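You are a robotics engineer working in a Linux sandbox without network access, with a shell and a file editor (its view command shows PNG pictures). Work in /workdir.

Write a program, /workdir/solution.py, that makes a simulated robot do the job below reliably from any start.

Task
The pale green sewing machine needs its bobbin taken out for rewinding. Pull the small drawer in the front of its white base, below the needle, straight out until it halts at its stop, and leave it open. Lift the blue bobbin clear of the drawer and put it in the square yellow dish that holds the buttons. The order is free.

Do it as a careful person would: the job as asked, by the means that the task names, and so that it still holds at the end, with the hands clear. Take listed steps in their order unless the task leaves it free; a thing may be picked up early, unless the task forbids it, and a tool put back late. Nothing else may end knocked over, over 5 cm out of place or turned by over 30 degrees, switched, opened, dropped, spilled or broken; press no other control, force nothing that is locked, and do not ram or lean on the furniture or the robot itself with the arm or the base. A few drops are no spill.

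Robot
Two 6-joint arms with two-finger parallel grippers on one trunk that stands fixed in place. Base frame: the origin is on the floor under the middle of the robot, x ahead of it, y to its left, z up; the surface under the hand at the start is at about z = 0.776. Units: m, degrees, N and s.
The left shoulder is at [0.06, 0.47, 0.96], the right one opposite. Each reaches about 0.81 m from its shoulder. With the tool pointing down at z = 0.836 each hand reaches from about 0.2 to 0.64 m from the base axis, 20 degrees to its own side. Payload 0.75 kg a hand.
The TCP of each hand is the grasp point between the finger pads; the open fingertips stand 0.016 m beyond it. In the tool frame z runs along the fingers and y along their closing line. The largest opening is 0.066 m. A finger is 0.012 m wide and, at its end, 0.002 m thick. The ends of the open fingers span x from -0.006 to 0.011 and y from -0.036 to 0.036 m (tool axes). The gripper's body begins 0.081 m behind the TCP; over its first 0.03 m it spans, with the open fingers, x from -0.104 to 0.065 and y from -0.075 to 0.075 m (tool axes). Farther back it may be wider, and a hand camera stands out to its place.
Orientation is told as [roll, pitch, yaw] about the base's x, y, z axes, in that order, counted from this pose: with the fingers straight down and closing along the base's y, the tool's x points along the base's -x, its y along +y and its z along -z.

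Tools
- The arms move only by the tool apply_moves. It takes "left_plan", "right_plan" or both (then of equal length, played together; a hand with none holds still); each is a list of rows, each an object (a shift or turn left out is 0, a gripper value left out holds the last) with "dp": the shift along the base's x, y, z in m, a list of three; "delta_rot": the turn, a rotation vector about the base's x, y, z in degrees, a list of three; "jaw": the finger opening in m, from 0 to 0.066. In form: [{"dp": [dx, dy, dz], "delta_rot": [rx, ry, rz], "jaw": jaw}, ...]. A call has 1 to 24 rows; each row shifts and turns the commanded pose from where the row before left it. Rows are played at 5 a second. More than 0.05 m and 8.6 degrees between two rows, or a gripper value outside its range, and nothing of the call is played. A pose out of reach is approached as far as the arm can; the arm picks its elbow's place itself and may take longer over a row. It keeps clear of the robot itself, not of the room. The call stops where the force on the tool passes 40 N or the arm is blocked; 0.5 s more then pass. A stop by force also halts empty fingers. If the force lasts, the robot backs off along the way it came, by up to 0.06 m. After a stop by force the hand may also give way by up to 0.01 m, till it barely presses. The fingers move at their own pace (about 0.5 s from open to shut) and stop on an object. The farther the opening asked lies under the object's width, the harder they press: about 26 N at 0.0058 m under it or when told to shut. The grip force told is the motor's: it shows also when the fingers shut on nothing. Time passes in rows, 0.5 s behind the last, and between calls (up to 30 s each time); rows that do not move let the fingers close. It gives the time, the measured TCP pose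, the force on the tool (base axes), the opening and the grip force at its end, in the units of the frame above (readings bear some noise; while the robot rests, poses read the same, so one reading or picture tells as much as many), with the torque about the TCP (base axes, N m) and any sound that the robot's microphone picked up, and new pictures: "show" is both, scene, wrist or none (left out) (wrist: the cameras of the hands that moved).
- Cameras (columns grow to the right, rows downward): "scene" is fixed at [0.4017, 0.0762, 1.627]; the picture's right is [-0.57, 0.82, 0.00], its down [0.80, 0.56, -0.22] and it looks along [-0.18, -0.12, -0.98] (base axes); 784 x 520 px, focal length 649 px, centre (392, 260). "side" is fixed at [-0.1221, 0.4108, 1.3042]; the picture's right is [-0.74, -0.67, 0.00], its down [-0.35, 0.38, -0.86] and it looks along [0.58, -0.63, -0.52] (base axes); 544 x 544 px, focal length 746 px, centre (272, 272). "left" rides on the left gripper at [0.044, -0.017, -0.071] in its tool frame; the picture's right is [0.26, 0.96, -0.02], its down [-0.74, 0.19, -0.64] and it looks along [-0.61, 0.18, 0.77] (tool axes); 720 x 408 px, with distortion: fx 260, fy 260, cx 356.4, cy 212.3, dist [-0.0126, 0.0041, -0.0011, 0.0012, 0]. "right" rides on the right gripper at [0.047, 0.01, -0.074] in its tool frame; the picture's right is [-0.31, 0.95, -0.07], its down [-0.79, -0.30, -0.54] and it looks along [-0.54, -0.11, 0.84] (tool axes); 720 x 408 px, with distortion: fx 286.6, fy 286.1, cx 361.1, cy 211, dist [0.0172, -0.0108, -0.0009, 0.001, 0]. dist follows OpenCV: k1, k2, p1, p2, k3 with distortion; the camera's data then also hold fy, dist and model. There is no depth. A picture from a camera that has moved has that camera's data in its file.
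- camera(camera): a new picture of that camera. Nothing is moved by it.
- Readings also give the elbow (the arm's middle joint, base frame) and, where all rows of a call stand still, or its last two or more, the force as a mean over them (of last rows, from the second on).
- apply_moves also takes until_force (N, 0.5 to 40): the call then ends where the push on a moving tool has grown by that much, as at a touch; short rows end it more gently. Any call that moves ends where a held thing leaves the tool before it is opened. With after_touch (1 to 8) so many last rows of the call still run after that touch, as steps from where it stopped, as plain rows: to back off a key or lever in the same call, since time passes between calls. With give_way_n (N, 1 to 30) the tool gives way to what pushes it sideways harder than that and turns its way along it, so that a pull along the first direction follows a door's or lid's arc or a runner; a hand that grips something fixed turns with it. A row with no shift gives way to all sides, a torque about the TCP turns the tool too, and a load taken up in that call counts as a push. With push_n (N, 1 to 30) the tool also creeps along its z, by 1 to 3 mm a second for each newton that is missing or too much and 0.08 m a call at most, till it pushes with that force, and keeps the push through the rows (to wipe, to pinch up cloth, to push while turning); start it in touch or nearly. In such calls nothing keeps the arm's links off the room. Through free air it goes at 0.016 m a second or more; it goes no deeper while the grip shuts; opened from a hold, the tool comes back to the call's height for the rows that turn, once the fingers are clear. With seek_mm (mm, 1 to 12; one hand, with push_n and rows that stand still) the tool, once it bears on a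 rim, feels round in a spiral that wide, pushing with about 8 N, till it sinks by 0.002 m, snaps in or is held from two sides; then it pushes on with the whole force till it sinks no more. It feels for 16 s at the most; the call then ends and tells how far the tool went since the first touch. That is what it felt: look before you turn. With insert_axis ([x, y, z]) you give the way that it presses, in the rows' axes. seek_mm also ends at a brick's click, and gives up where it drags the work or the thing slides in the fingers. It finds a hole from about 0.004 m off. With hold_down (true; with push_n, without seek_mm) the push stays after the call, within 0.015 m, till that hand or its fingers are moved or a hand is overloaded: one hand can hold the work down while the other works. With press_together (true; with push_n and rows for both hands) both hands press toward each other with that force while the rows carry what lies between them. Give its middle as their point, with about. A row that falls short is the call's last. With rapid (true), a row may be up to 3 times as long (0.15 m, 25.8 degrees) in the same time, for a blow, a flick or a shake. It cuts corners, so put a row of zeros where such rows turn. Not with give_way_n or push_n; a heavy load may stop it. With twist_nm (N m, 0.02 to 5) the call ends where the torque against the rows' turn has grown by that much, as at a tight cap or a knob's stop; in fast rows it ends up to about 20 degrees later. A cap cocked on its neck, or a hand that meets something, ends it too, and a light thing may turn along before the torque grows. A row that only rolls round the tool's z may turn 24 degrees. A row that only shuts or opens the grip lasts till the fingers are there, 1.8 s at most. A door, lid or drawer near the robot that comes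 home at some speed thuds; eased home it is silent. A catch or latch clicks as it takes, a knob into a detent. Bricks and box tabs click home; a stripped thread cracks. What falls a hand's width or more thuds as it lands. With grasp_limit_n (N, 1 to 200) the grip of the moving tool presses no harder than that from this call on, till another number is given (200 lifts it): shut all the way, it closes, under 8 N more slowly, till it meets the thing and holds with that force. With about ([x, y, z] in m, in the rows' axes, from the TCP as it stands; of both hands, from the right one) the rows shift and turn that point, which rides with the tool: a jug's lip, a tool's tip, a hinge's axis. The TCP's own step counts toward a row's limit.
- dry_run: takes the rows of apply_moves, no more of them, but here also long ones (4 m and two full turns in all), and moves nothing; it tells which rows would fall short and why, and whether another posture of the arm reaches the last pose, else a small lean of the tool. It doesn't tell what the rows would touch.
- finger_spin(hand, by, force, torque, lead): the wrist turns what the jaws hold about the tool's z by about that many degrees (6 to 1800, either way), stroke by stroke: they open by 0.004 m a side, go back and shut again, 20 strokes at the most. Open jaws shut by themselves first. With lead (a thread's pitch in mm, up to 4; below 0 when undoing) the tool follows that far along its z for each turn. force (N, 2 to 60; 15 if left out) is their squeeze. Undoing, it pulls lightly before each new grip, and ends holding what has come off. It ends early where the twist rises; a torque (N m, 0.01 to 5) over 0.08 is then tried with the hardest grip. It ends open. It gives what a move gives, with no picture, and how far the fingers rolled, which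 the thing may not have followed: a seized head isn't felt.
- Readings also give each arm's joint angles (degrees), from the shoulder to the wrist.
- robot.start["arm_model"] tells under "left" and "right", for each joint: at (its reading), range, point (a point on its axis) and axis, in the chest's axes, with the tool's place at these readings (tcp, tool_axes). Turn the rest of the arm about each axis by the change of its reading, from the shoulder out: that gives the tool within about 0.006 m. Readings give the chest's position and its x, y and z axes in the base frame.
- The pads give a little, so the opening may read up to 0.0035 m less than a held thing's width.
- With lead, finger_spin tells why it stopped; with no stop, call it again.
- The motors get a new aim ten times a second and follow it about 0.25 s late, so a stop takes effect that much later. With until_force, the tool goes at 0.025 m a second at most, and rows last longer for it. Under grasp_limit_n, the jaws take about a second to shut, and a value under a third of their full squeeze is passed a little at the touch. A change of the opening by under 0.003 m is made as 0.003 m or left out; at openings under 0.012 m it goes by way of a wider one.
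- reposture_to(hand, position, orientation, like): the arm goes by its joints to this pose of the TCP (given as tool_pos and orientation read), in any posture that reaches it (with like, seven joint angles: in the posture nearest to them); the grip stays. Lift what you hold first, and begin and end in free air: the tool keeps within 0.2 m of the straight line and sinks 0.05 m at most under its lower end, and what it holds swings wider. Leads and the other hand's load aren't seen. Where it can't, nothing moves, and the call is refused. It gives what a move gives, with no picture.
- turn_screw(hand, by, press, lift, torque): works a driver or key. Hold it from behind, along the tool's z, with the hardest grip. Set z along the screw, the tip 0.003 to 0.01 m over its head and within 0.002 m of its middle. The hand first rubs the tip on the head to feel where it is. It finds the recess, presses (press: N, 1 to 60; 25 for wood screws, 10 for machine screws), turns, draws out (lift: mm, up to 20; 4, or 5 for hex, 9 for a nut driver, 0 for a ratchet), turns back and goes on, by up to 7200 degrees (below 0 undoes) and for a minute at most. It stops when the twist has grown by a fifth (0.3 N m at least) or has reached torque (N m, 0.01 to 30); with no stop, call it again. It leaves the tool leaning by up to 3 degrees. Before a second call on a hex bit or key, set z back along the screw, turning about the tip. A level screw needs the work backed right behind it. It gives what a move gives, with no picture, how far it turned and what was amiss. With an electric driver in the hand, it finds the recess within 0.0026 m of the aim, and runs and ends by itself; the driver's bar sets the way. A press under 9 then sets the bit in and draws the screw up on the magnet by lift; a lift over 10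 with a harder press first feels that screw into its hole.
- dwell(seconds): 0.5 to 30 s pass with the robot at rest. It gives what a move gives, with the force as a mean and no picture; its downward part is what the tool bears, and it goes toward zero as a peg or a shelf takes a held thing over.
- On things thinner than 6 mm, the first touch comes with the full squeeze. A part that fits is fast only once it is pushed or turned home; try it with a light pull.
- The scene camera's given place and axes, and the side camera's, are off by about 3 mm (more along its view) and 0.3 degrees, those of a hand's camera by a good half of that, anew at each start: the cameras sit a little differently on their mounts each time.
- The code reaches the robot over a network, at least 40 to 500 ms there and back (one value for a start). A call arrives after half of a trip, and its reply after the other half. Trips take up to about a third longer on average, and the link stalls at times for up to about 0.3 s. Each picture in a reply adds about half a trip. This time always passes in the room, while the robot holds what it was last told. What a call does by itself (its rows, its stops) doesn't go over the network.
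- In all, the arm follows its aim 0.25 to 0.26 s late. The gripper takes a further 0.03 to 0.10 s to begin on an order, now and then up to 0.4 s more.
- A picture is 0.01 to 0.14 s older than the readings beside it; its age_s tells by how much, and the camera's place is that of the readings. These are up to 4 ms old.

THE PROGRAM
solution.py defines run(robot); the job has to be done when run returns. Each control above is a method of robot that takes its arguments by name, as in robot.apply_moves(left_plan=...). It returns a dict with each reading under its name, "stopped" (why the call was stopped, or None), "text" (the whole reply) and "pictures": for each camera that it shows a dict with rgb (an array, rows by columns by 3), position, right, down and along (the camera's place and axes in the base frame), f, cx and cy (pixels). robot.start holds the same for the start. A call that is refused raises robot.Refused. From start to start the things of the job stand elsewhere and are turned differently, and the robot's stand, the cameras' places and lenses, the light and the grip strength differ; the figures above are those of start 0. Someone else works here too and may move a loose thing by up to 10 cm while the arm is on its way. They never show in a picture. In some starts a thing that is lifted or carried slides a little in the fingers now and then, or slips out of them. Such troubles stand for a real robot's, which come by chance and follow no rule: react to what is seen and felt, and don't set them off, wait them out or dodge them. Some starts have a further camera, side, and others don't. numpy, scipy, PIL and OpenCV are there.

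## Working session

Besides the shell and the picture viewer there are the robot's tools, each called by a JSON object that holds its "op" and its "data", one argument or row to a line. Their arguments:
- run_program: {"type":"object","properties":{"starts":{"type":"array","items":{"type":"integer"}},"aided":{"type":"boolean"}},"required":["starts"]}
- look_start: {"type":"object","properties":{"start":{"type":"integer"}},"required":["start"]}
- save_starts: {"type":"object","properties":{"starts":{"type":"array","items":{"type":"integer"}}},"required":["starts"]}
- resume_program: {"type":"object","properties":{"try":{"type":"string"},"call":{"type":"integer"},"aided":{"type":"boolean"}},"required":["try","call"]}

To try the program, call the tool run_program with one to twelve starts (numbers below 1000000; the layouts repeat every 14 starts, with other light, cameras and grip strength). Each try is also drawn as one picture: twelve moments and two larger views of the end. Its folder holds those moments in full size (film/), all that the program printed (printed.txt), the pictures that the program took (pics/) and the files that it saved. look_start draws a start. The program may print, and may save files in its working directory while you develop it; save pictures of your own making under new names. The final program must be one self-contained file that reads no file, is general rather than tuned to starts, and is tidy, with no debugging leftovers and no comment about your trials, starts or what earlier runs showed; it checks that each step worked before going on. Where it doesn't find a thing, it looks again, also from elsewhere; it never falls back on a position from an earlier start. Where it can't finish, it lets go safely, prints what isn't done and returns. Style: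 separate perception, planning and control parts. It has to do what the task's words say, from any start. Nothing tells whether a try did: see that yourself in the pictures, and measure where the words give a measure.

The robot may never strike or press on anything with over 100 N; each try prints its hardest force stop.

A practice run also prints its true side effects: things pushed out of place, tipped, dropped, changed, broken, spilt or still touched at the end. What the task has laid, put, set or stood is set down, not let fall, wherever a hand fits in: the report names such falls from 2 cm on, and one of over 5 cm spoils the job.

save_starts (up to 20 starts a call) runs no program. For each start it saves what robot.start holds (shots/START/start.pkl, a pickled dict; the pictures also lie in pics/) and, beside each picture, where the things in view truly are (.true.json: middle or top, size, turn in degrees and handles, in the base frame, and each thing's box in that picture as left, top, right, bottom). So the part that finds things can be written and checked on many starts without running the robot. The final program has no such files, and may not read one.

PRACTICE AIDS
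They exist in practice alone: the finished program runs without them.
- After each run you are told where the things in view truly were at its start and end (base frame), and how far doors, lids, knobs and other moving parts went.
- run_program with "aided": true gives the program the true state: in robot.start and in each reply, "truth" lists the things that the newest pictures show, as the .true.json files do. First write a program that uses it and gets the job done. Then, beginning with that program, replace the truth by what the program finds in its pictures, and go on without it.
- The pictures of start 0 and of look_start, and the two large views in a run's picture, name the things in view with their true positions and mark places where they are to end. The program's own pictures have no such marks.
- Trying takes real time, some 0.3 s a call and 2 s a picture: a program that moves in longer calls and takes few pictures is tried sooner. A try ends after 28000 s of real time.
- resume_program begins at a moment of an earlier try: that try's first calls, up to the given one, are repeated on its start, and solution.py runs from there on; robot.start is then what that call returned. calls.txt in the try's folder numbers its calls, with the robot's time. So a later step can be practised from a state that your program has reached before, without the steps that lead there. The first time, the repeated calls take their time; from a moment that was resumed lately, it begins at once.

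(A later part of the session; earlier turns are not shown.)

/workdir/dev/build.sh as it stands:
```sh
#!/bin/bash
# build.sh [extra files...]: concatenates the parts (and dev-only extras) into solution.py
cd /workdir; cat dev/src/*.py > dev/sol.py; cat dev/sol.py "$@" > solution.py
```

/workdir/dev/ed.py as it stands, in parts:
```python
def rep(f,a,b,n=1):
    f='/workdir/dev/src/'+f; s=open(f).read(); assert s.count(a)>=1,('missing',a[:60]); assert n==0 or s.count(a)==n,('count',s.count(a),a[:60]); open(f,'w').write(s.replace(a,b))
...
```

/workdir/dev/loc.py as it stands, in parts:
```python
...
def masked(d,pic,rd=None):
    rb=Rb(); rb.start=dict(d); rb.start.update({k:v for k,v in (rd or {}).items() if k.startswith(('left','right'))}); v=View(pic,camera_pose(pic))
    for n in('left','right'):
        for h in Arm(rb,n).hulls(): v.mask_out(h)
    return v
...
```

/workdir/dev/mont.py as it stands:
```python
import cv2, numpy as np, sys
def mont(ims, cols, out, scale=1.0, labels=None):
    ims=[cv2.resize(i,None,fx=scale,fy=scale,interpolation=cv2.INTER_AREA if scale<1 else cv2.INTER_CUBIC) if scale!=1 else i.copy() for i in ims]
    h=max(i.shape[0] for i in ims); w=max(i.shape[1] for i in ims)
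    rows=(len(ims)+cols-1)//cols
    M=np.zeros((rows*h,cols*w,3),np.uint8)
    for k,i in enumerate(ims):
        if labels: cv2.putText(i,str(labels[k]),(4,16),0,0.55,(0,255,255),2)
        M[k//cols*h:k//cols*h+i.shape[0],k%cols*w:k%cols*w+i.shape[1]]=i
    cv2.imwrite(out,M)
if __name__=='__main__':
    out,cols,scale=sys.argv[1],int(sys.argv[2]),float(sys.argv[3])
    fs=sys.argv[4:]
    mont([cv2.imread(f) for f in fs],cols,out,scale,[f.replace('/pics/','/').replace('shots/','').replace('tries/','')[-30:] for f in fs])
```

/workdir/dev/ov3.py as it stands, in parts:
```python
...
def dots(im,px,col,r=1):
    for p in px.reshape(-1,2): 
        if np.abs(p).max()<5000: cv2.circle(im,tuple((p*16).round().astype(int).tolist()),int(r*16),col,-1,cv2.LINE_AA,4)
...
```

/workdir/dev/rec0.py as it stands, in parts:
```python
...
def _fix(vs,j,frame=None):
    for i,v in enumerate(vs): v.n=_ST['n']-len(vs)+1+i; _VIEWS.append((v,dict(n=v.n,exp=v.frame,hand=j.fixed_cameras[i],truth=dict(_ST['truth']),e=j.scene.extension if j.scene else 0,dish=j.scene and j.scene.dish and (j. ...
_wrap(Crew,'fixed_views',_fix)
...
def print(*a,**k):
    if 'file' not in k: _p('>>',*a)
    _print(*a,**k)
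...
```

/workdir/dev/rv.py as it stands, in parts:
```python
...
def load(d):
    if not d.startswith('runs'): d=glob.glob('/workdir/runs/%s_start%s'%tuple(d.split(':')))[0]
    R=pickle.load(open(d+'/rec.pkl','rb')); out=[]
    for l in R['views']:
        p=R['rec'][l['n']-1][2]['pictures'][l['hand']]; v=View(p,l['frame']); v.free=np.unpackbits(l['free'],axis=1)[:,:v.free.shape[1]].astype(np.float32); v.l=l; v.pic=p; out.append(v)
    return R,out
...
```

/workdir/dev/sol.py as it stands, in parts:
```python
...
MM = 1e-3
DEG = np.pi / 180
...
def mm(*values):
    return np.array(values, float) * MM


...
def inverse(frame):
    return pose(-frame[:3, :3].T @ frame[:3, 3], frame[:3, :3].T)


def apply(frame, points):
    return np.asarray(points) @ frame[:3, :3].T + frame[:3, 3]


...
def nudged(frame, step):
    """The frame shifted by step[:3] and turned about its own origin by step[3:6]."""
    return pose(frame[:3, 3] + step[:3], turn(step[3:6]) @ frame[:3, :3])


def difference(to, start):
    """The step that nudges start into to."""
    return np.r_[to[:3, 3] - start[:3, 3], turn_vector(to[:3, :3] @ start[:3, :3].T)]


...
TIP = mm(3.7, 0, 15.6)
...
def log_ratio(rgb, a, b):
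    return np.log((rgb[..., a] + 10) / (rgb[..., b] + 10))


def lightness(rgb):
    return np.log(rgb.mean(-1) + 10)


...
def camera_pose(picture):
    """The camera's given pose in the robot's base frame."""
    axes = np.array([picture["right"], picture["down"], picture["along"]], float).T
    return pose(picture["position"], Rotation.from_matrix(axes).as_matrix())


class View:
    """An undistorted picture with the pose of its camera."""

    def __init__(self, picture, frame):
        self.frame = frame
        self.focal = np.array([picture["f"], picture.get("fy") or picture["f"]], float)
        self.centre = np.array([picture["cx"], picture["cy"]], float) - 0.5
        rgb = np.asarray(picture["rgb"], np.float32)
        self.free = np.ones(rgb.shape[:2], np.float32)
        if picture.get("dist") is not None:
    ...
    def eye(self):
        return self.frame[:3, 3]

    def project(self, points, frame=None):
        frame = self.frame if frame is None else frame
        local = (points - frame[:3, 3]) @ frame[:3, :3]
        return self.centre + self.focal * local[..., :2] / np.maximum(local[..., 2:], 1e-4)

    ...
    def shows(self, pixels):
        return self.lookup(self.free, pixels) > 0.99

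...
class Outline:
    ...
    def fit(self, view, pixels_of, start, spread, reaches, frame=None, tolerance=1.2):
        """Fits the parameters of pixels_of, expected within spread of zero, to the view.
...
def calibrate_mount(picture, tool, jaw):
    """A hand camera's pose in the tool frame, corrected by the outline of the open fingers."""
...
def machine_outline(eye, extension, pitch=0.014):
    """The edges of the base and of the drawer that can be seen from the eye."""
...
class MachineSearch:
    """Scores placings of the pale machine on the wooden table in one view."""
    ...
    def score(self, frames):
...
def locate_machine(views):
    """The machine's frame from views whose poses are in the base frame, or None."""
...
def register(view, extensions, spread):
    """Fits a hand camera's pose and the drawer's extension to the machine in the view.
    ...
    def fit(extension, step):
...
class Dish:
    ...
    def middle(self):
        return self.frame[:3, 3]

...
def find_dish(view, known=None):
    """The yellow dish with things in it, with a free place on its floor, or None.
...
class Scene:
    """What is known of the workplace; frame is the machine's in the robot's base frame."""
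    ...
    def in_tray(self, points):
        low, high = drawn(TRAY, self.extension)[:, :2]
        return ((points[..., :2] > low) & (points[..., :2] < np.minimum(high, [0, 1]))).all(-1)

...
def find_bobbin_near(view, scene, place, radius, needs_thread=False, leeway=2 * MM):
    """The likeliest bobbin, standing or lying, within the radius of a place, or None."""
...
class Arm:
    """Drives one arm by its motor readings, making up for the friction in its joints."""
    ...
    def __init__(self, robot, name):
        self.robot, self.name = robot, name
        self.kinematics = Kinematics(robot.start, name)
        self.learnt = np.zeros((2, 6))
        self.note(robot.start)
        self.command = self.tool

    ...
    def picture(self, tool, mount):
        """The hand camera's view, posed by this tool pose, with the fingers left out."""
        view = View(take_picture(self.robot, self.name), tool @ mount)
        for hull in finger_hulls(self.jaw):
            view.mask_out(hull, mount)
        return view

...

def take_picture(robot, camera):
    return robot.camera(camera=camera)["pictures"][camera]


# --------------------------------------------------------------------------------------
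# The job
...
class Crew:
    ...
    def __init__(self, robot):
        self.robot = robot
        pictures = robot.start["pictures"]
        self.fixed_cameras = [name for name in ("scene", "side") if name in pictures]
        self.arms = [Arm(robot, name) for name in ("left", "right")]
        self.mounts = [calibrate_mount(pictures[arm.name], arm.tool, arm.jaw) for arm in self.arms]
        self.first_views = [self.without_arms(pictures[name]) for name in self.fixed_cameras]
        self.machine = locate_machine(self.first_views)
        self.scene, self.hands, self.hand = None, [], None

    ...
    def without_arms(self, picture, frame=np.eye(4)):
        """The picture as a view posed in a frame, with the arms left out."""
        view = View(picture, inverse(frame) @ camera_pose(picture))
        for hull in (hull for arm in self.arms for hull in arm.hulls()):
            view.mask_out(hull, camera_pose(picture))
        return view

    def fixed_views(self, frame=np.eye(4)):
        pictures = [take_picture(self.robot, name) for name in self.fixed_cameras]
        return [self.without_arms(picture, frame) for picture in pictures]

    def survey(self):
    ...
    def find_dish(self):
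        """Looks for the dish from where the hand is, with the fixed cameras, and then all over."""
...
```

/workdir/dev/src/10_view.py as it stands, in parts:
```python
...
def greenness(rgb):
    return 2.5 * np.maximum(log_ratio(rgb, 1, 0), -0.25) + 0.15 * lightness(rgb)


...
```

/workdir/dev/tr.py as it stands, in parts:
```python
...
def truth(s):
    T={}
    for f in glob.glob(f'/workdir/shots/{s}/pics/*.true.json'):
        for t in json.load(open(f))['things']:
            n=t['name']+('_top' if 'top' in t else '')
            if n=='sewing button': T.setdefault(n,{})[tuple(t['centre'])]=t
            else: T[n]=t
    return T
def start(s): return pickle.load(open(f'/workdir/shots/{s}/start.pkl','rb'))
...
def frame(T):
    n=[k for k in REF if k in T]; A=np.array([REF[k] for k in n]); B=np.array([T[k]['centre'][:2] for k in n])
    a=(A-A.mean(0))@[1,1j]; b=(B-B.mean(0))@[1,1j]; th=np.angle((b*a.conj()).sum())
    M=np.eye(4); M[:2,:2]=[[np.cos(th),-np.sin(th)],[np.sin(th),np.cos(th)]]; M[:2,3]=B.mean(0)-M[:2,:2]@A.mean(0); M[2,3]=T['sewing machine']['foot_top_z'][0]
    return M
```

```bash
cd /workdir/dev && cp sol.py sol_old.py && cat ed.py && python - <<'E'
from ed import *
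rep('10_view.py','''class View:
    """An undistorted picture''','''class Camera:
    """Takes pictures and frees them of the colour cast that their brightest parts show."""

    WHITE = np.array([1.0, 0.97, 0.875])  # how white things look on the wooden table

    def __init__(self, robot, name):
        self.robot, self.name, self.casts = robot, name, []
        self.first_picture = self.balanced(robot.start)

    def take(self):
        return self.balanced(self.robot.camera(camera=self.name))

    def balanced(self, reply):
        picture = reply["pictures"][self.name]
        rgb = np.asarray(picture["rgb"], np.float32)
        if len(self.casts) < 7:
            colours = rgb[::3, ::3].reshape(-1, 3)
            logs = np.log(colours * (colours.max(1, keepdims=True) < 250) + 1)
            white = np.median(logs[logs.sum(1) >= np.percentile(logs.sum(1), 95)], 0)
            self.casts.append(white - white.mean())
        gains = self.WHITE / np.exp(np.median(self.casts, 0))
        return {**picture, "rgb": np.minimum(rgb * gains / gains.min(), 255)}


class View:
    """An undistorted picture''')
rep('70_arm.py','''        self.robot, self.name = robot, name
        self.kinematics''','''        self.robot, self.name = robot, name
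        self.camera = Camera(robot, name)
        self.kinematics''')
rep('70_arm.py','View(take_picture(self.robot, self.name), tool @ mount)','View(self.camera.take(), tool @ mount)')
rep('70_arm.py','''

def take_picture(robot, camera):
    return robot.camera(camera=camera)["pictures"][camera]
''','')
rep('80_job.py','''        self.robot = robot
        pictures = robot.start["pictures"]
        self.fixed_cameras = [name for name in ("scene", "side") if name in pictures]
        self.arms = [Arm(robot, name) for name in ("left", "right")]
        self.mounts = [calibrate_mount(pictures[arm.name], arm.tool, arm.jaw) for arm in self.arms]
        self.first_views = [self.without_arms(pictures[name]) for name in self.fixed_cameras]
''','''        names = [name for name in ("scene", "side") if name in robot.start["pictures"]]
        self.cameras = [Camera(robot, name) for name in names]
        self.arms = [Arm(robot, name) for name in ("left", "right")]
        self.mounts = [calibrate_mount(arm.camera.first_picture, arm.tool, arm.jaw)
                       for arm in self.arms]
        self.first_views = [self.without_arms(camera.first_picture) for camera in self.cameras]
''')
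rep('80_job.py','''        pictures = [take_picture(self.robot, name) for name in self.fixed_cameras]
        return [self.without_arms(picture, frame) for picture in pictures]
''','''        return [self.without_arms(camera.take(), frame) for camera in self.cameras]
''')
E
sed -i 's/hand=j.fixed_cameras\[i\]/hand=j.cameras[i].name/; s/lambda r,h,v,\*\*k:_p(.bearings/lambda r,h,v,*a,**k:_p('"'"'bearings/' rec0.py && grep -n "bearings\|cameras" rec0.py | cut -c1-160; ./build.sh; grep -n "take_picture\|fixed_cameras\|crew.robot" sol.py; tail -c 200 src/70_arm.py
```

```text
def rep(f,a,b,n=1):
    f='/workdir/dev/src/'+f; s=open(f).read(); assert s.count(a)>=1,('missing',a[:60]); assert n==0 or s.count(a)==n,('count',s.count(a),a[:60]); open(f,'w').write(s.replace(a,b))
def between(f,a,b,new):
    f='/workdir/dev/src/'+f; s=open(f).read(); i=s.index(a); j=s.index(b,i+1) if b else len(s); open(f,'w').write(s[:i]+new+s[j:])
61:    for i,v in enumerate(vs): v.n=_ST['n']-len(vs)+1+i; _VIEWS.append((v,dict(n=v.n,exp=v.frame,hand=j.cameras[i].name,truth=dict(_ST['truth']),e=j.scene.ext
63:_wrap(Hand,'take_bearings',lambda r,h,v,*a,**k:_p('bearings',r,'q %.2f'%getattr(v,'quality',-1),'ext %.1f'%(h.scene.extension*1000),_t('sewing machine bobbin
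.go(raised(expected, 7 * MM), 4 * MM, free=False)
        if not self.feel_along(-UP * 2.5 * MM, expected, 16):
            raise Trouble("nothing was felt under the hand")
        self.arm.slacken()
```

```bash
cd /workdir/dev && cat > t_wb.py <<'E'
"""before/after white balance on recorded hand views: registration, bobbin, dish"""
from rv import *
import sol
class Rb: pass
def views(d):
    R=pickle.load(open(d+'/rec.pkl','rb')); rb=Rb(); rb.start=R['start']; cams={c:Camera(rb,c) for c in R['start']['pictures']}; bal={}
    for i,(n,k,r) in enumerate(R['rec']):
        if n=='camera' and not isinstance(r,str): bal[i+1]=cams[k['camera']].balanced(r); bal[i+1]['rgb']=bal[i+1]['rgb'].astype(np.float32)
    for l in R['views']:
        if l['n'] not in bal: continue
        ps=(R['rec'][l['n']-1][2]['pictures'][l['hand']],bal[l['n']]); out=[]
        for p in ps:
            v=View(p,l['frame']); v.free=np.unpackbits(l['free'],axis=1)[:,:v.free.shape[1]].astype(np.float32); out.append(v)
        yield R,l,out
if __name__=='__main__':
    rows=[]; seen=set()
    ds=[d[:-8] for d in sorted(glob.glob('/workdir/runs/0[12]*/rec.pkl'),reverse=True) if int(d.split('/')[-2][:3])>=14]
    ds=[d for d in ds if d.split('start')[1] not in seen and not seen.add(d.split('start')[1])]
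    part=int(sys.argv[1])
    for d in ds[part::2]:
        for R,l,vs in views(d):
            row=dict(name='%s:%s,%d'%(d.split('/')[-1][:3],d.split('start')[1],l['n']),hand=l['hand'],was=not np.allclose(l['frame'],l['exp']),jaw=l.get('jaw'))
            dish=l['dish'] and Dish(*l['dish']); sc=Scene(np.eye(4),l['e'],dish)
            T=l['truth'].get('fitted bobbin'); row['true']=apply(inverse(R['M']),T['centre']) if T and R.get('M') is not None else None
            for key,v in zip('ab',vs):
                if l['hand'][0]!='s':
                    if row['was'] and l['e']>.04:
                        b=find_bobbin_near(v,sc,mm(-24,0,0),24*MM); row['bob'+key]=b and (b.middle,b.certainty,b.upright)
                    if dish and v.shows(v.project(dish.middle[None]))[0] and np.linalg.norm(v.eye-dish.middle)<.2:
                        b=find_bobbin_near(v,sc,dish.middle,60*MM) if l['jaw']>.05 else None; row['dbob'+key]=b and (b.middle,b.certainty,b.upright)
                        f=find_dish(v,dish); row['dish'+key]=f and (f.middle,f.certainty)
                    v.frame=l['exp']; e=register(v,[l['e']],(10*MM,3*DEG,2*MM)); row['reg'+key]=None if e is None else np.r_[difference(v.frame,l['frame']),e-l['e']]
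                else:
                    f=find_dish(v); row['fdish'+key]=f and (f.middle,f.certainty)
            rows.append(row)
        print(d[-12:],end=' ',flush=True)
    pickle.dump(rows,open('wb%d.pkl'%part,'wb'))
E
export OMP_NUM_THREADS=1 OPENBLAS_NUM_THREADS=1; (python t_wb.py 0 & python t_wb.py 1; wait) 2>&1 | tail -c 900
```

```text
028_start320 028_start321 028_start319 028_start317 027_start318 028_start315 027_start316 027_start313 027_start312 025_start314 023_start213 023_start212 023_start211 023_start210 023_start209 023_start208 023_start207 022_start206 022_start205 022_start204 022_start202 022_start203 022_start200 022_start201 s/021_start8 /019_start10 s/021_start9 /018_start32 /021_start12 /018_start37 018_start101 /018_start27 s/016_start7 s/017_start2 016_start109 016_start105 015_start107 015_start111 /014_start26 /014_start23 015_start103 /014_start25 /014_start20 /014_start22 /014_start16 /014_start18 /014_start15 
```

```bash
cd /workdir/dev && cat > t_wb2.py <<'E'
from sol import *
import pickle
rows=sum((pickle.load(open('wb%d.pkl'%i,'rb')) for i in(0,1)),[])
H=[r for r in rows if 'rega' in r]
print('reg',len(H),[sum(r['reg'+k] is not None for r in H) for k in 'ab'],'lost',[r['name'] for r in H if r['rega'] is not None and r['regb'] is None],'won',[r['name'] for r in H if r['rega'] is None and r['regb'] is not None])
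D=np.array([r['regb']-r['rega'] for r in H if r['rega'] is not None and r['regb'] is not None]); print(' diff mm',np.percentile(np.linalg.norm(D[:,:3],axis=1),[50,90,99,100])*1000,'ext',np.percentile(np.abs(D[:,6]),[50,90,99,100])*1000)
sc=Scene(np.eye(4),.055)
B=[r for r in H if 'boba' in r and r['jaw']>.05]
for k in 'ab':
    c=lambda r:r['bob'+k][1] if r['bob'+k] else 0
    tp=[r for r in B if r['true'] is not None and sc.in_tray(r['true']) and r['true'][2]<.023]; fp=[r for r in B if r['true'] is not None and not sc.in_tray(r['true'])]
    print(k,'tray tp',len(tp),np.percentile([c(r) for r in tp],[0,5,10,25,50]).round(2),[(r['name'],round(c(r),2)) for r in tp if c(r)<.5],'fp',len(fp),np.sort([c(r) for r in fp])[-4:].round(2))
c=lambda r,k:r[k][1] if r.get(k) else 0
for key in('bob','dbob','dish','fdish'):
    X=[r for r in rows if key+'a' in r]
    print(key,len(X),[sum(c(r,key+k)>0 for r in X) for k in 'ab'],[np.mean([c(r,key+k) for r in X]).round(3) for k in 'ab'],'\n  worse',[(r['name'],'%.2f %.2f'%(c(r,key+'a'),c(r,key+'b'))) for r in X if c(r,key+'a')-c(r,key+'b')>.12],'\n  better',[(r['name'],'%.2f %.2f'%(c(r,key+'a'),c(r,key+'b'))) for r in X if c(r,key+'b')-c(r,key+'a')>.12])
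E
python t_wb2.py
```

```text
reg 868 [725, 723] lost ['014:15,64', '028:317,13', '028:317,15'] won ['028:317,53']
 diff mm [0.01129338 0.11945815 0.75382714 9.79639481] ext [2.46142907e-03 2.62717057e-02 2.01250022e-01 2.58279033e+00]
a tray tp 86 [0.   0.35 0.62 0.84 0.91] [('028:317,30', 0), ('028:317,32', np.float64(0.35)), ('028:317,35', 0), ('028:317,41', 0), ('028:317,49', 0), ('028:317,78', np.float64(0.49)), ('021:8,34', np.float64(0.36)), ('021:8,36', np.float64(0.37))] fp 114 [0 0 0 0]
b tray tp 86 [0.36 0.8  0.81 0.89 0.92] [('021:8,34', np.float64(0.36)), ('021:8,36', np.float64(0.37))] fp 114 [0 0 0 0]
bob 506 [np.int64(345), np.int64(353)] [np.float64(0.583), np.float64(0.6)] 
  worse [('028:319,43', '0.90 0.76'), ('014:16,43', '0.74 0.61')] 
  better [('022:205,35', '0.79 0.92'), ('028:317,30', '0.00 0.90'), ('028:317,32', '0.35 0.92'), ('028:317,35', '0.00 0.89'), ('028:317,41', '0.00 0.94'), ('028:317,49', '0.00 0.90'), ('028:317,58', '0.00 1.00'), ('028:317,63', '0.00 1.00'), ('028:317,65', '0.63 0.90'), ('028:317,78', '0.49 0.91'), ('028:317,81', '0.51 0.92'), ('028:317,89', '0.00 0.40'), ('028:317,91', '0.00 0.40')]
dbob 111 [np.int64(52), np.int64(52)] [np.float64(0.389), np.float64(0.391)] 
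  worse [] 
  better [('028:317,120', '0.76 0.98')]
dish 111 [np.int64(101), np.int64(101)] [np.float64(0.579), np.float64(0.578)] 
  worse [] 
  better []
fdish 214 [np.int64(83), np.int64(83)] [np.float64(0.351), np.float64(0.35)] 
  worse [] 
  better []
```

```bash
cd /workdir/dev && cat > tmp.py <<'E'
from t_wb import *
ims=[];lab=[]
for d,ns in(('028_start317',(13,15)),('014_start15',(64,))):
    for R,l,vs in views('/workdir/runs/'+d):
        if l['n'] in ns:
            for v in vs:
                im=v.rgb[...,::-1].astype(np.uint8).copy(); o=machine_outline(v.eye,l['e'])
                x,on,sh=o.fit(v,lambda x:v.project(o.points,nudged(v.frame,x)),np.zeros(6),np.full(6,1e-4),(2.5,))
                dots(im,v.project(o.points[on]),(0,200,0),.9); dots(im,v.project(o.points[sh&~on]),(0,0,255),.9); ims.append(im); lab.append('%s %d %.2f'%(d,l['n'],on[o.part!='base'].sum()/sh[o.part!='base'].sum()))
mont(ims,2,'a.png',1,lab)
E
python tmp.py
```

```text
(no output)
```

View /workdir/dev/a.png

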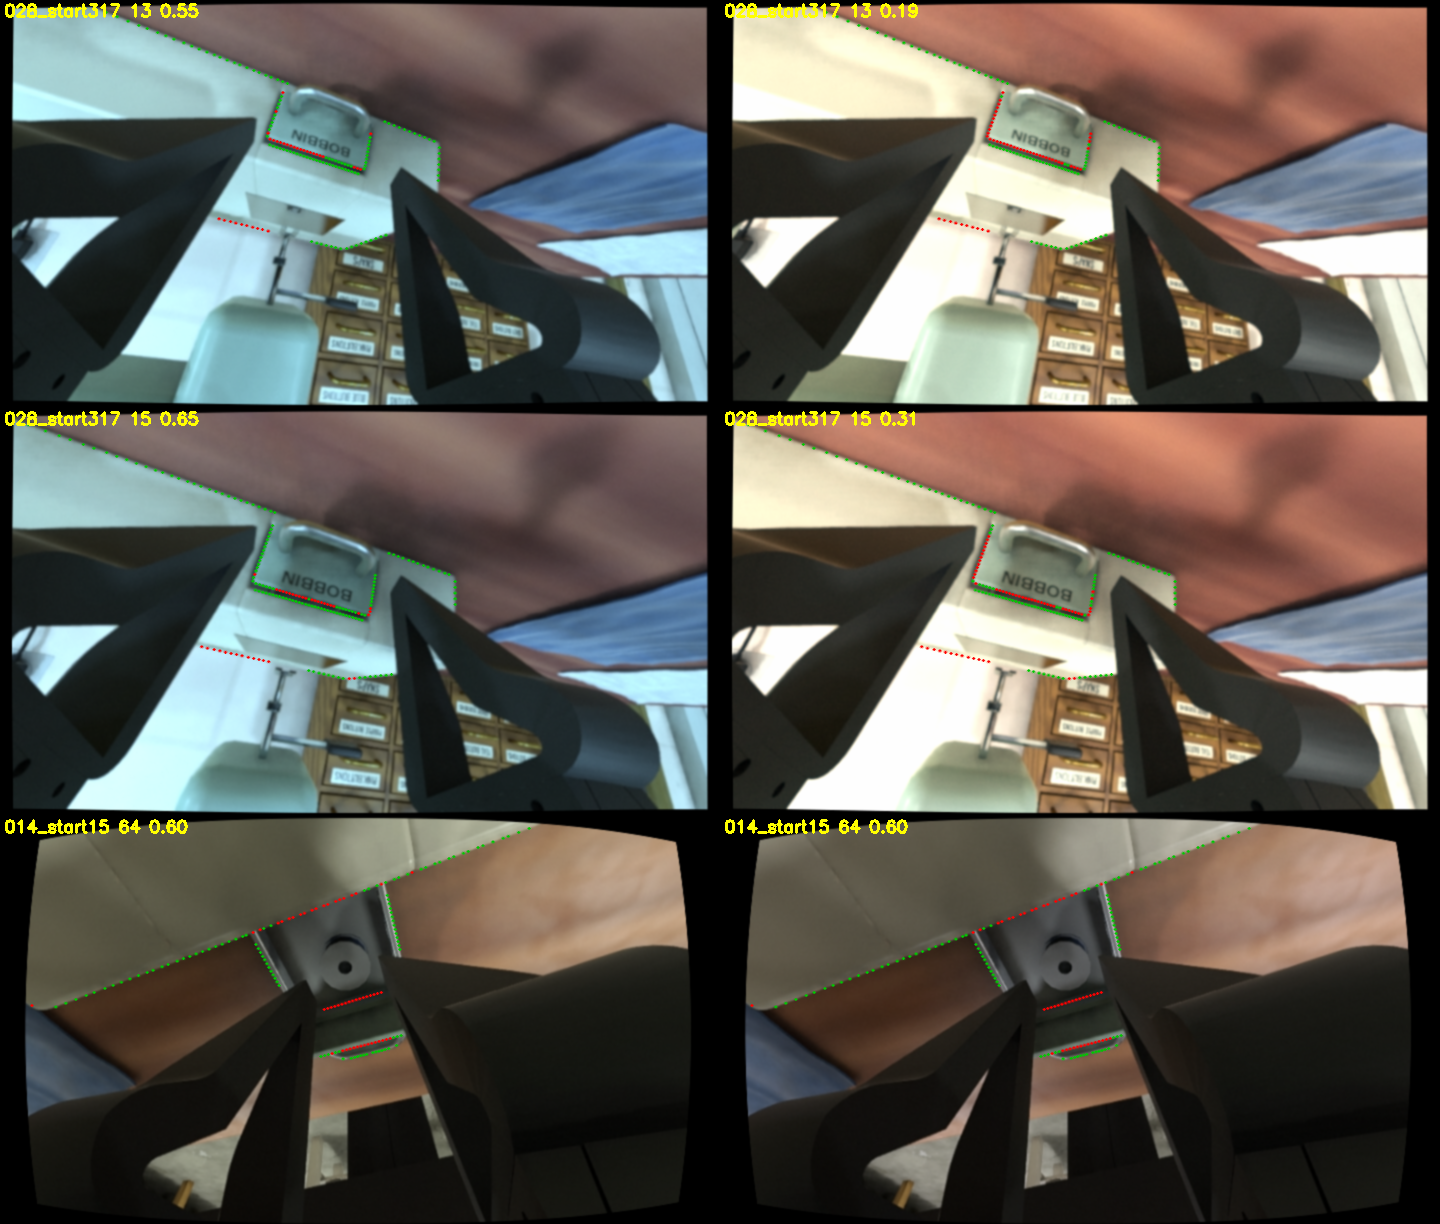

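```bash
cd /workdir/dev && cat t_shut.py; cat > mk_wb.py <<'E'
from t_wb import *
seen=set(); out=[]
ds=[d[:-8] for d in sorted(glob.glob('/workdir/runs/0[12]*/rec.pkl'),reverse=True) if int(d.split('/')[-2][:3])>=14]
ds=[d for d in ds if d.split('start')[1] not in seen and not seen.add(d.split('start')[1])]+['/workdir/runs/027_start317']
for d in ds:
    for R,l,vs in views(d):
        if l['hand'][0]!='s' and l['e']<.01 and l['n']<25 and np.linalg.norm(l['frame'][:3,3])<.3:
            v=vs[1]; out.append(dict(name='%s:%s,%d'%(d.split('/')[-1][:3],d.split('start')[1],l['n']),rgb=v.rgb.astype(np.float16),free=v.free>.5,centre=v.centre,focal=v.focal,frame=l['frame'],exp=l['exp'],e=l['e']))
pickle.dump(out,open('shut2.pkl','wb')); print(len(out))
E
python mk_wb.py
```

```text
from ds import *
import sol,inspect
src=inspect.getsource(sol.register); i=src.index("    if share <"); exec(src[:i]+"    return share,step,extension")
def shut():
    for o in pickle.load(open('/workdir/dev/shut.pkl','rb')):
        v=View(o['pic'],o['exp']); v.free=np.unpackbits(o['free'],axis=1)[:,:v.free.shape[1]].astype(np.float32); yield v,o
if __name__=='__main__':
    R=[]
    for v,o in shut():
        s,st,e=register(v,np.linspace(0,.055,7),(.015,4*DEG,.004)); R.append((round(s,2),o['name'],round(e*1000,1)))
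    R.sort(); print(np.percentile([r[0] for r in R],[1,5,10,25,50])); print([(float(a),b,float(c)) for a,b,c in R[:14]]); print(np.percentile([r[2] for r in R],[0,1,10,50,90,99,100]))
143
```

```bash
cd /workdir/dev && cat > t_shut2.py <<'E'
from ds import *
import sol,inspect
src=inspect.getsource(sol.register); i=src.index("    if share <"); exec(src[:i]+"    return share,step,extension",sol.__dict__)
def shut():
    for o in pickle.load(open('/workdir/dev/shut2.pkl','rb')):
        v=View.__new__(View); v.rgb=np.float32(o['rgb']); v.free=np.float32(o['free']); v.centre,v.focal,v.frame=o['centre'],o['focal'],o['exp']; yield v,o
if __name__=='__main__':
  for k in map(float,sys.argv[1:]):
    sol.greenness=lambda rgb:2.5*np.maximum(log_ratio(rgb,1,0),-.25)+k*lightness(rgb)
    R=[]
    for v,o in shut():
        s,st,e=sol.register(v,np.linspace(0,.055,7),(.015,4*DEG,.004)); F=nudged(v.frame,st)
        h=mm(-20,0,24); R.append((round(s,2),o['name'],round(e*1000,1),*(apply(F@inverse(o['frame']),h)-h)*1000))
    R.sort(); print(k,np.percentile([r[0] for r in R],[1,5,10,25,50])); print([(float(a),b,float(c)) for a,b,c,*_ in R[:8]]); print('  ext',np.percentile([r[2] for r in R],[0,1,10,50,90,99,100]).round(1),'\n  shift',np.percentile([r[3:] for r in R],[0,10,50,90,100],axis=0).round(1).T.tolist(),flush=True)
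E
export OMP_NUM_THREADS=1 OPENBLAS_NUM_THREADS=1; (python t_shut2.py .15 .3 >o1.txt & python t_shut2.py .5 1.0 > o2.txt; wait); cat o1.txt o2.txt
```

```text
0.15 [0.4984 0.655  0.782  0.87   0.93  ]
[(0.4, '027:317,22', 2.3), (0.49, '027:317,13', 13.1), (0.51, '028:317,13', 13.0), (0.54, '028:317,15', 18.5), (0.57, '027:317,24', 26.2), (0.6, '027:317,11', 0.7), (0.6, '028:317,11', 0.7), (0.65, '027:317,16', -0.2)]
  ext [-0.4 -0.3 -0.2  0.1  1.2 16.2 26.2] 
  shift [[-19.9, -0.2, -0.0, 0.1, 3.0], [-0.3, -0.0, 0.0, 0.1, 3.1], [-7.2, -0.2, -0.0, 0.0, 0.7]]
0.3 [0.7   0.79  0.85  0.895 0.93 ]
[(0.67, '028:317,11', 0.9), (0.7, '027:317,11', 0.3), (0.7, '028:317,15', 0.6), (0.74, '014:15,16', 1.2), (0.74, '027:317,24', -0.2), (0.75, '018:37,14', 0.5), (0.79, '018:27,11', 0.3), (0.79, '022:206,11', -0.3)]
  ext [-0.4 -0.3 -0.2  0.1  1.   1.7  2. ] 
  shift [[-2.9, -0.2, -0.0, 0.1, 3.0], [-0.7, -0.0, -0.0, 0.1, 2.1], [-1.4, -0.1, 0.0, 0.1, 1.4]]
0.5 [0.7784 0.831  0.87   0.89   0.93  ]
[(0.65, '014:15,16', -0.1), (0.77, '018:37,14', 0.2), (0.79, '018:27,11', 0.3), (0.79, '022:206,11', -0.3), (0.8, '019:10,11', -0.3), (0.8, '027:318,11', -0.5), (0.81, '028:321,13', 0.3), (0.83, '028:321,15', 1.8)]
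  ext [-0.5 -0.3 -0.1  0.2  1.   1.6  1.8] 
  shift [[-2.7, -0.3, -0.0, 0.1, 2.5], [-0.4, -0.0, -0.0, 0.1, 2.1], [-1.2, -0.1, 0.0, 0.1, 1.5]]
1.0 [0.7   0.801 0.85  0.89  0.93 ]
[(0.69, '014:15,16', 0.8), (0.7, '014:15,13', 0.5), (0.7, '018:32,11', 0.6), (0.77, '027:318,11', -0.4), (0.78, '018:37,14', -0.1), (0.78, '022:206,11', -0.3), (0.79, '028:321,15', 1.9), (0.8, '019:10,11', -0.3)]
  ext [-0.4 -0.3 -0.1  0.2  1.1  1.7  1.9] 
  shift [[-2.7, -0.3, -0.0, 0.1, 2.1], [-0.5, -0.0, -0.0, 0.1, 2.1], [-0.6, -0.1, 0.0, 0.1, 1.5]]
```

```bash
cd /workdir/dev && cat > t_open2.py <<'E'
from t_wb import *
import t_shut2
if __name__=='__main__':
    seen=set(); out=[]
    ds=[d[:-8] for d in sorted(glob.glob('/workdir/runs/0[12]*/rec.pkl'),reverse=True) if int(d.split('/')[-2][:3])>=14]
    ds=[d for d in ds if d.split('start')[1] not in seen and not seen.add(d.split('start')[1])]
    part=int(sys.argv[1])
    for d in ds[part::2]:
        for R,l,vs in views(d):
            if l['hand'][0]!='s' and l['e']>.01 and not np.allclose(l['frame'],l['exp']):
                v=vs[1]; v.frame=l['exp']; row=[]
                for k in(.15,.3,.45):
                    sol.greenness=lambda rgb:2.5*np.maximum(log_ratio(rgb,1,0),-.25)+k*lightness(rgb)
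                    s,st,e=sol.register(v,[l['e']],(10*MM,3*DEG,4*MM)); h=mm(-20,0,24)
                    row.append((s,e*1000,*(apply(nudged(v.frame,st)@inverse(l['frame']),h)-h)*1000))
                T=l['truth'].get('sewing machine bobbin drawer')
                out.append(('%s:%s,%d'%(d.split('/')[-1][:3],d.split('start')[1],l['n']),l['jaw'],T['now']*1000 if T else np.nan,row))
    pickle.dump(out,open('op%d.pkl'%part,'wb'))
E
export OMP_NUM_THREADS=1 OPENBLAS_NUM_THREADS=1; (python t_open2.py 0 & python t_open2.py 1; wait); python - <<'E'
import pickle,numpy as np
O=sum((pickle.load(open('op%d.pkl'%i,'rb')) for i in(0,1)),[])
A=np.array([o[3] for o in O]); jaw=np.array([o[1] for o in O]); T=np.array([o[2] for o in O])
for m,lab in((jaw>.05,'open jaw'),(jaw<.05,'narrow')):
  for k in range(3):
    print(lab,k,m.sum(),np.percentile(A[m,k,0],[0,1,5,10,25,50]).round(2),(A[m,k,0]<.55).sum(),'ext err',np.nanpercentile(A[m,k,1]-T[m],[0,5,50,95,100]).round(2),'shift',np.percentile(np.linalg.norm(A[m,k,2:]-A[m,0,2:],axis=1),[50,90,99,100]).round(2))
E
```

```text
open jaw 0 281 [0.55 0.66 0.78 0.8  0.88 0.98] 0 ext err [-2.86 -0.38  0.07  2.14  6.12] shift [0. 0. 0. 0.]
open jaw 1 281 [0.55 0.68 0.79 0.8  0.89 0.98] 0 ext err [-2.86 -0.39  0.08  2.38  6.13] shift [0.   0.08 0.37 3.09]
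open jaw 2 281 [0.55 0.66 0.78 0.8  0.9  0.99] 0 ext err [-1.02 -0.4   0.08  2.39  6.13] shift [0.   0.14 0.71 5.86]
narrow 0 225 [0.49 0.58 0.64 0.71 0.78 0.85] 2 ext err [-3.45 -0.19  0.11  0.53  3.69] shift [0. 0. 0. 0.]
narrow 1 225 [0.57 0.67 0.71 0.76 0.79 0.86] 0 ext err [-5.47 -0.28  0.1   0.48  3.75] shift [1.000e-02 7.000e-02 8.990e+00 1.293e+01]
narrow 2 225 [0.49 0.6  0.72 0.76 0.8  0.86] 2 ext err [-3.46 -0.18  0.11  0.46  0.86] shift [1.000e-02 1.200e-01 7.540e+00 1.094e+01]
```

```bash
cd /workdir/dev && python - <<'E'
import pickle,numpy as np
O=sum((pickle.load(open('op%d.pkl'%i,'rb')) for i in(0,1)),[])
for n,j,t,r in O:
    r=np.array(r); d=np.linalg.norm(r[:,2:],axis=1)
    if d.max()>1.5: print(n,round(j*1000),t,r[:,0].round(2),r[:,1].round(1),d.round(1))
E
```

```text
028:321,109 62 52.0 [0.87 0.87 0.87] [55.9 55.9 55.9] [3.2 3.2 3.2]
028:315,134 66 54.9 [0.93 0.93 0.93] [61. 61. 61.] [6.1 6.1 6.1]
023:211,44 26 nan [0.81 0.87 0.87] [57.  57.  56.9] [1.6 1.6 1.6]
022:203,88 66 nan [0.88 0.88 0.88] [54.5 54.5 54.5] [1.8 1.8 1.8]
022:201,54 26 nan [0.8  0.89 0.93] [58.4 58.4 58.4] [3.  3.  2.9]
022:201,59 26 nan [0.95 0.96 0.96] [57.7 57.6 57.6] [2.2 2.2 2.2]
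022:201,81 27 nan [0.95 0.97 0.99] [56.8 56.8 56.8] [2.4 2.4 2.4]
022:201,86 27 nan [0.93 0.93 0.93] [56.1 56.1 56.1] [1.7 1.7 1.7]
021:12,40 26 55.0 [0.76 0.79 0.77] [55.5 52.  55.5] [0.4 8.6 0.3]
021:12,109 65 53.8 [0.62 0.62 0.62] [53.5 53.5 53.5] [2.2 2.2 2.2]
021:12,119 61 53.8 [0.89 0.9  0.9 ] [57.4 57.4 57.4] [3.4 3.4 3.4]
021:12,121 61 53.8 [0.9  0.88 0.88] [55.9 56.4 56.4] [2.  2.4 2.4]
018:27,61 27 53.8 [0.76 0.83 0.76] [53.6 48.3 53.6] [ 0.1 12.8  0.1]
018:27,108 62 53.699999999999996 [0.85 0.85 0.86] [57.1 57.1 57.1] [3.5 3.5 3.5]
017:2,38 26 55.0 [0.94 1.   0.49] [55.1 55.1 55.1] [ 0.   0.  10.9]
015:111,133 62 nan [0.96 0.92 0.92] [54.2 57.7 57.7] [0.4 3.5 3.5]
015:111,136 62 nan [0.89 0.89 0.89] [56. 56. 56.] [1.9 1.9 1.9]
015:103,71 25 nan [0.49 1.   0.5 ] [53.7 53.8 53.7] [12.2  0.  14. ]
015:103,126 62 nan [0.79 0.79 0.78] [54.5 54.5 54.5] [1.5 1.5 1.5]
014:15,38 26 55.0 [0.75 0.75 0.78] [53.4 53.4 53.2] [6.2 6.1 6.1]
014:15,132 62 50.8 [0.86 0.86 0.86] [55. 55. 55.] [3.7 3.7 3.7]
014:15,134 62 50.8 [0.86 0.85 0.85] [53.7 53.8 53.8] [2.2 2.2 2.2]
028:317,135 62 53.400000000000006 [0.86 0.89 0.9 ] [55.4 55.6 55.6] [2.  2.3 2.3]
028:317,156 62 55.0 [0.83 0.88 0.9 ] [57.  57.2 57.3] [2.4 2.7 2.8]
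023:210,39 26 nan [0.81 0.82 0.78] [51.4 51.5 55.1] [8.4 8.4 0. ]
023:210,41 26 nan [0.75 0.8  0.8 ] [55.4 51.5 51.5] [0.3 7.3 7.3]
023:210,71 27 nan [0.77 0.8  0.79] [52.  52.1 52.1] [6.7 6.5 6.5]
023:210,94 27 nan [0.74 0.78 0.78] [49.7 49.7 49.7] [8.3 8.4 8.3]
023:208,40 26 nan [0.75 0.75 0.84] [55.1 55.1 51.4] [0.1 0.1 7.1]
023:208,43 26 nan [0.69 0.7  0.72] [51.5 55.  55. ] [6.1 0.1 0.1]
021:8,131 66 55.0 [0.73 0.73 0.99] [52.1 52.1 54.9] [6.6 6.6 0.8]
019:10,137 26 53.199999999999996 [0.71 0.7  0.7 ] [52.3 52.4 52.4] [2.8 2.8 2.8]
019:10,181 62 52.400000000000006 [0.9 0.9 0.9] [56.2 56.2 56.2] [3.7 3.7 3.7]
019:10,185 62 52.400000000000006 [0.88 0.89 0.89] [54.1 54.1 54.1] [2. 2. 2.]
018:32,75 66 53.699999999999996 [0.87 0.88 0.85] [54.4 54.3 54.2] [1.5 1.8 2. ]
018:32,80 66 53.699999999999996 [1. 1. 1.] [54.3 54.3 54.3] [1.6 1.6 1.6]
018:32,105 62 53.699999999999996 [0.9 0.9 0.9] [57.9 57.9 57.9] [3.5 3.5 3.5]
018:32,108 62 53.699999999999996 [0.9 0.9 0.9] [56.1 56.1 56.1] [2.3 2.3 2.3]
018:101,42 26 55.0 [0.76 0.76 0.76] [55.1 55.1 52.6] [7.3 7.3 0.9]
018:101,44 26 55.0 [0.81 0.88 0.9 ] [55.4 55.4 55.4] [5.7 5.7 5.7]
018:101,49 26 55.0 [0.64 0.72 0.85] [53.8 54.4 55.4] [0.3 1.9 4.7]
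018:101,66 28 55.0 [0.73 0.79 0.74] [51.6 51.2 51.5] [10.3  9.5 10.4]
018:101,74 28 55.0 [0.59 0.71 0.75] [54.8 54.6 52.8] [0.1 0.1 7.3]
014:20,117 62 54.9 [0.9 0.9 0.9] [59.1 59.1 59.1] [3.8 3.8 3.8]
```

```bash
cd /workdir/dev && python - <<'E'
from ed import *
rep('10_view.py','-0.25) + 0.15 * lightness(rgb)','-0.25) + 0.35 * lightness(rgb)')
E
./build.sh; cat > t_loc2.py <<'E'
from loc import *
S=sorted(int(p.split('/')[-1]) for p in glob.glob('/workdir/shots/*')); out=[]
rng=np.random.default_rng(int(sys.argv[1]))
def e(views,M):
    F=locate_machine(views); return np.nan if F is None else np.linalg.norm(F[:2,3]-M[:2,3])*1000
def bal(p,c):
    rb=Rb(); rb.start={'pictures':{c:p}}; return Camera(rb,c).first_picture
def cast(p): return {**p,'rgb':np.clip(p['rgb']*np.exp(rng.normal(0,.16,3)),0,255).astype(np.uint8)}
for s in S[int(sys.argv[1])::2]:
    d=start(s); M=frame(truth(s)); row=[s]
    for f in(lambda p,c:p,bal,lambda p,c:bal(cast(p),c)):
        a=[masked(d,f(d['pictures'][c],c)) for c in('scene','side')]
        row+=[e(a[:1],M),e(a,M),MachineSearch(a[0]).score(M[None])[0]]
    out.append(row)
np.save('loc%s.npy'%sys.argv[1],out)
E
export OMP_NUM_THREADS=1 OPENBLAS_NUM_THREADS=1; time (python t_loc2.py 0 & python t_loc2.py 1; wait); python - <<'E'
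import numpy as np
np.set_printoptions(suppress=True,linewidth=200)
A=np.vstack([np.load('loc%d.npy'%i) for i in(0,1)])
for k,l in enumerate(('raw','bal','cast+bal')):
    a=A[:,1+3*k:4+3*k]; print(l,'none',np.isnan(a[:,:2]).sum(0),'>25mm',(a[:,:2]>25).sum(0),'median',np.nanmedian(a,0).round(1),'max',np.nanmax(a,0).round(0))
B=A[:,[1,4,7,2,5,8]]; m=(np.isnan(B[:,:3]).sum(1)%3>0)|(np.isnan(B[:,3:]).sum(1)%3>0)|(B>25).any(1); print(A[m].round(0))
E
```

```text
raw none [12  3] >25mm [0 0] median [  4.7   3.2 184.7] max [ 15.  13. 233.]
bal none [11  3] >25mm [0 0] median [  4.7   3.3 184.4] max [ 15.  13. 234.]
cast+bal none [11  3] >25mm [0 0] median [  4.7   3.4 179.8] max [ 15.  13. 236.]
[[ 67.  nan   6.  39.   3.   5. 168.   3.   5. 166.]]
real	1m26.642s
user	2m47.792s
sys	0m1.451s
```

```bash
cd /workdir/dev && cat > tmp.py <<'E'
from loc import *
S=sorted(int(p.split('/')[-1]) for p in glob.glob('/workdir/shots/*')); D=[];fail=[0,0]
for s in S:
    d=start(s); rb=Rb(); rb.start=d
    for h in('left','right'):
        a=Arm(rb,h); m=[calibrate_mount(p,a.tool,a.jaw) for p in(d['pictures'][h],a.camera.first_picture)]; m0=inverse(a.tool)@camera_pose(d['pictures'][h])
        for i in(0,1): fail[i]+=np.allclose(m[i],m0)
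        D.append(np.linalg.norm(apply(m[0]@inverse(m[1]),TIP)-TIP)*1000)
print(fail,np.percentile(D,[50,90,99,100]).round(2))
E
python tmp.py; grep -v "  go \|urge\|creep\|picture\|logerr\|File\|try:\|~~\|TypeError\|^$" ../runs/028_start315/log.txt | cut -c1-170 | sed -n '20,75p'; ./build.sh dev/rec0.py
```

```text
[0, 0] [0.   0.01 0.07 0.14]
 36 dish None TRUE (-84.7 -250.8 11.0) tilt 0
 38 dish None TRUE (-84.7 -250.8 11.0) tilt 0
 38 dish None TRUE (-84.7 -250.8 11.0) tilt 0
 40 bearings True q -1.00 ext 55.2 TRUE 55.0 jump (1.6 -1.7 0.3) (-0.7 -0.5 0.5)
 40 dish ('(-85.1 -253.6 -1.3)', '(-85.1 -253.6 2.2)', 'c0.41') TRUE (-84.7 -250.8 11.0) tilt 0
 40 == fetch_bobbin
 44 bobbin (-24.1 -11.1 21.0) up c0.95 TRUE (-24.9 -11.2 21.0) tilt 0
 44 bobbin_grip L h-7 p35 r-4 jaw 26.2 merit -23.4
 44 bobbin_grip R h38 p30 r0 jaw 26.2 merit -26.8
 44 bobbin_grip L h-7 p35 r-4 jaw 26.2 merit -23.4
 48 bearings True q -1.00 ext 55.3 TRUE 55.0 jump (-1.9 2.1 -1.7) (0.5 0.4 -0.1)
 48 bobbin (-24.8 -11.6 21.0) up c1.00 TRUE (-24.9 -11.2 21.0) tilt 0
 53 bearings True q -1.00 ext 55.2 TRUE 55.0 jump (-0.3 -0.2 0.0) (0.0 0.1 -0.1)
 53 bobbin (-25.0 -11.8 21.0) up c1.00 TRUE (-24.9 -11.2 21.0) tilt 0
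 58 bearings True q -1.00 ext 55.3 TRUE 55.0 jump (-0.3 -0.3 0.1) (-0.1 0.1 -0.1)
 58 bobbin (-25.2 -11.6 21.0) up c0.49 TRUE (-24.9 -11.2 21.0) tilt 0
 63   descended (-25.2 -11.6 30.4) miss (-0.2 -2.1 -0.1)
 64   shut (7,) -> 22.6 5.9 (-27.1 -15.1 29.9)
 64 >> Setback: the fingers missed the bobbin
 66   open_by (0.007,) -> 29.8 0.1 (-26.1 -15.4 30.6)
 68 == fetch_bobbin
 72 bobbin (-24.3 -13.2 21.0) up c0.90 TRUE (-25.0 -13.2 21.0) tilt 0
 72 bobbin_grip L h7 p35 r0 jaw 26.2 merit -23.8
 72 bobbin_grip R h30 p30 r0 jaw 26.2 merit -26.1
 72 bobbin_grip L h7 p35 r0 jaw 26.2 merit -23.8
 77 bearings True q -1.00 ext 55.1 TRUE 55.0 jump (-2.3 2.5 -2.8) (0.4 0.8 0.2)
 77 bobbin (-24.9 -13.9 21.0) up c1.00 TRUE (-25.0 -13.2 21.0) tilt 0
 81 bearings True q -1.00 ext 55.1 TRUE 55.0 jump (-0.1 -0.1 -0.1) (-0.1 -0.0 -0.1)
 81 bobbin (-25.1 -13.9 21.0) up c1.00 TRUE (-25.0 -13.2 21.0) tilt 0
 86 bearings True q -1.00 ext 55.2 TRUE 55.0 jump (-0.3 -0.3 -0.3) (-0.1 0.1 -0.2)
 86 bobbin (-25.4 -14.0 21.0) up c0.82 TRUE (-25.0 -13.2 21.0) tilt 0
 88   descended (-25.4 -14.0 32.9) miss (0.2 1.4 -0.8)
 89   shut (7,) -> 18.9 7.8 (-24.8 -13.7 31.8)
 89 bite 0.9
 94   open_by (0.007,) -> 26.0 0.1 (-17.3 -0.3 35.5)
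 95 == fetch_bobbin
 98 bobbin (-15.8 0.5 21.0) up c1.00 TRUE (-16.0 1.2 21.0) tilt 0
 98 bobbin_grip L h-0 p30 r0 jaw 28.2 merit -8.9
 98 bobbin_grip R h22 p35 r8 jaw 26.2 merit -13.8
 98 bobbin_grip L h-0 p30 r0 jaw 28.2 merit -8.9
101 bearings True q -1.00 ext 55.1 TRUE 55.0 jump (-1.5 2.1 -0.6) (0.4 0.5 -0.1)
101 bobbin (-16.1 -0.1 21.0) up c1.00 TRUE (-16.0 1.2 21.0) tilt 0
103 bearings True q -1.00 ext 55.1 TRUE 55.0 jump (-0.0 -0.0 -0.1) (-0.0 0.1 -0.1)
103 bobbin (-16.2 0.1 21.0) up c1.00 TRUE (-16.0 1.2 21.0) tilt 0
106 bearings True q -1.00 ext 55.2 TRUE 55.0 jump (-0.2 0.0 -0.4) (-0.0 0.0 -0.2)
106 bobbin (-16.7 0.4 21.0) up c1.00 TRUE (-16.0 1.2 21.0) tilt 0
108   descended (-16.7 0.4 24.8) miss (-1.2 -1.0 0.2)
109   shut (7,) -> 19.8 6.1 (-17.8 -0.3 24.3)
109 bite 8.1
110   shut () -> 18.6 30.3 (-17.7 -0.2 24.4)
112 == deliver_bobbin
116 dish None TRUE (-84.7 -250.8 11.0) tilt 0
125   open_by (0.007,) -> 25.7 0.0 (-61.1 -167.1 7.8)
126 == fetch_bobbin
129 bearings False q -1.00 ext 55.2 TRUE 54.9 jump (0.0 0.0 0.0) (0.0 0.0 0.0)
129 dish ('(-90.9 -256.4 -3.5)', '(-90.9 -256.4 -0.0)', 'c0.49') TRUE (-84.7 -250.8 11.0) tilt 0
```

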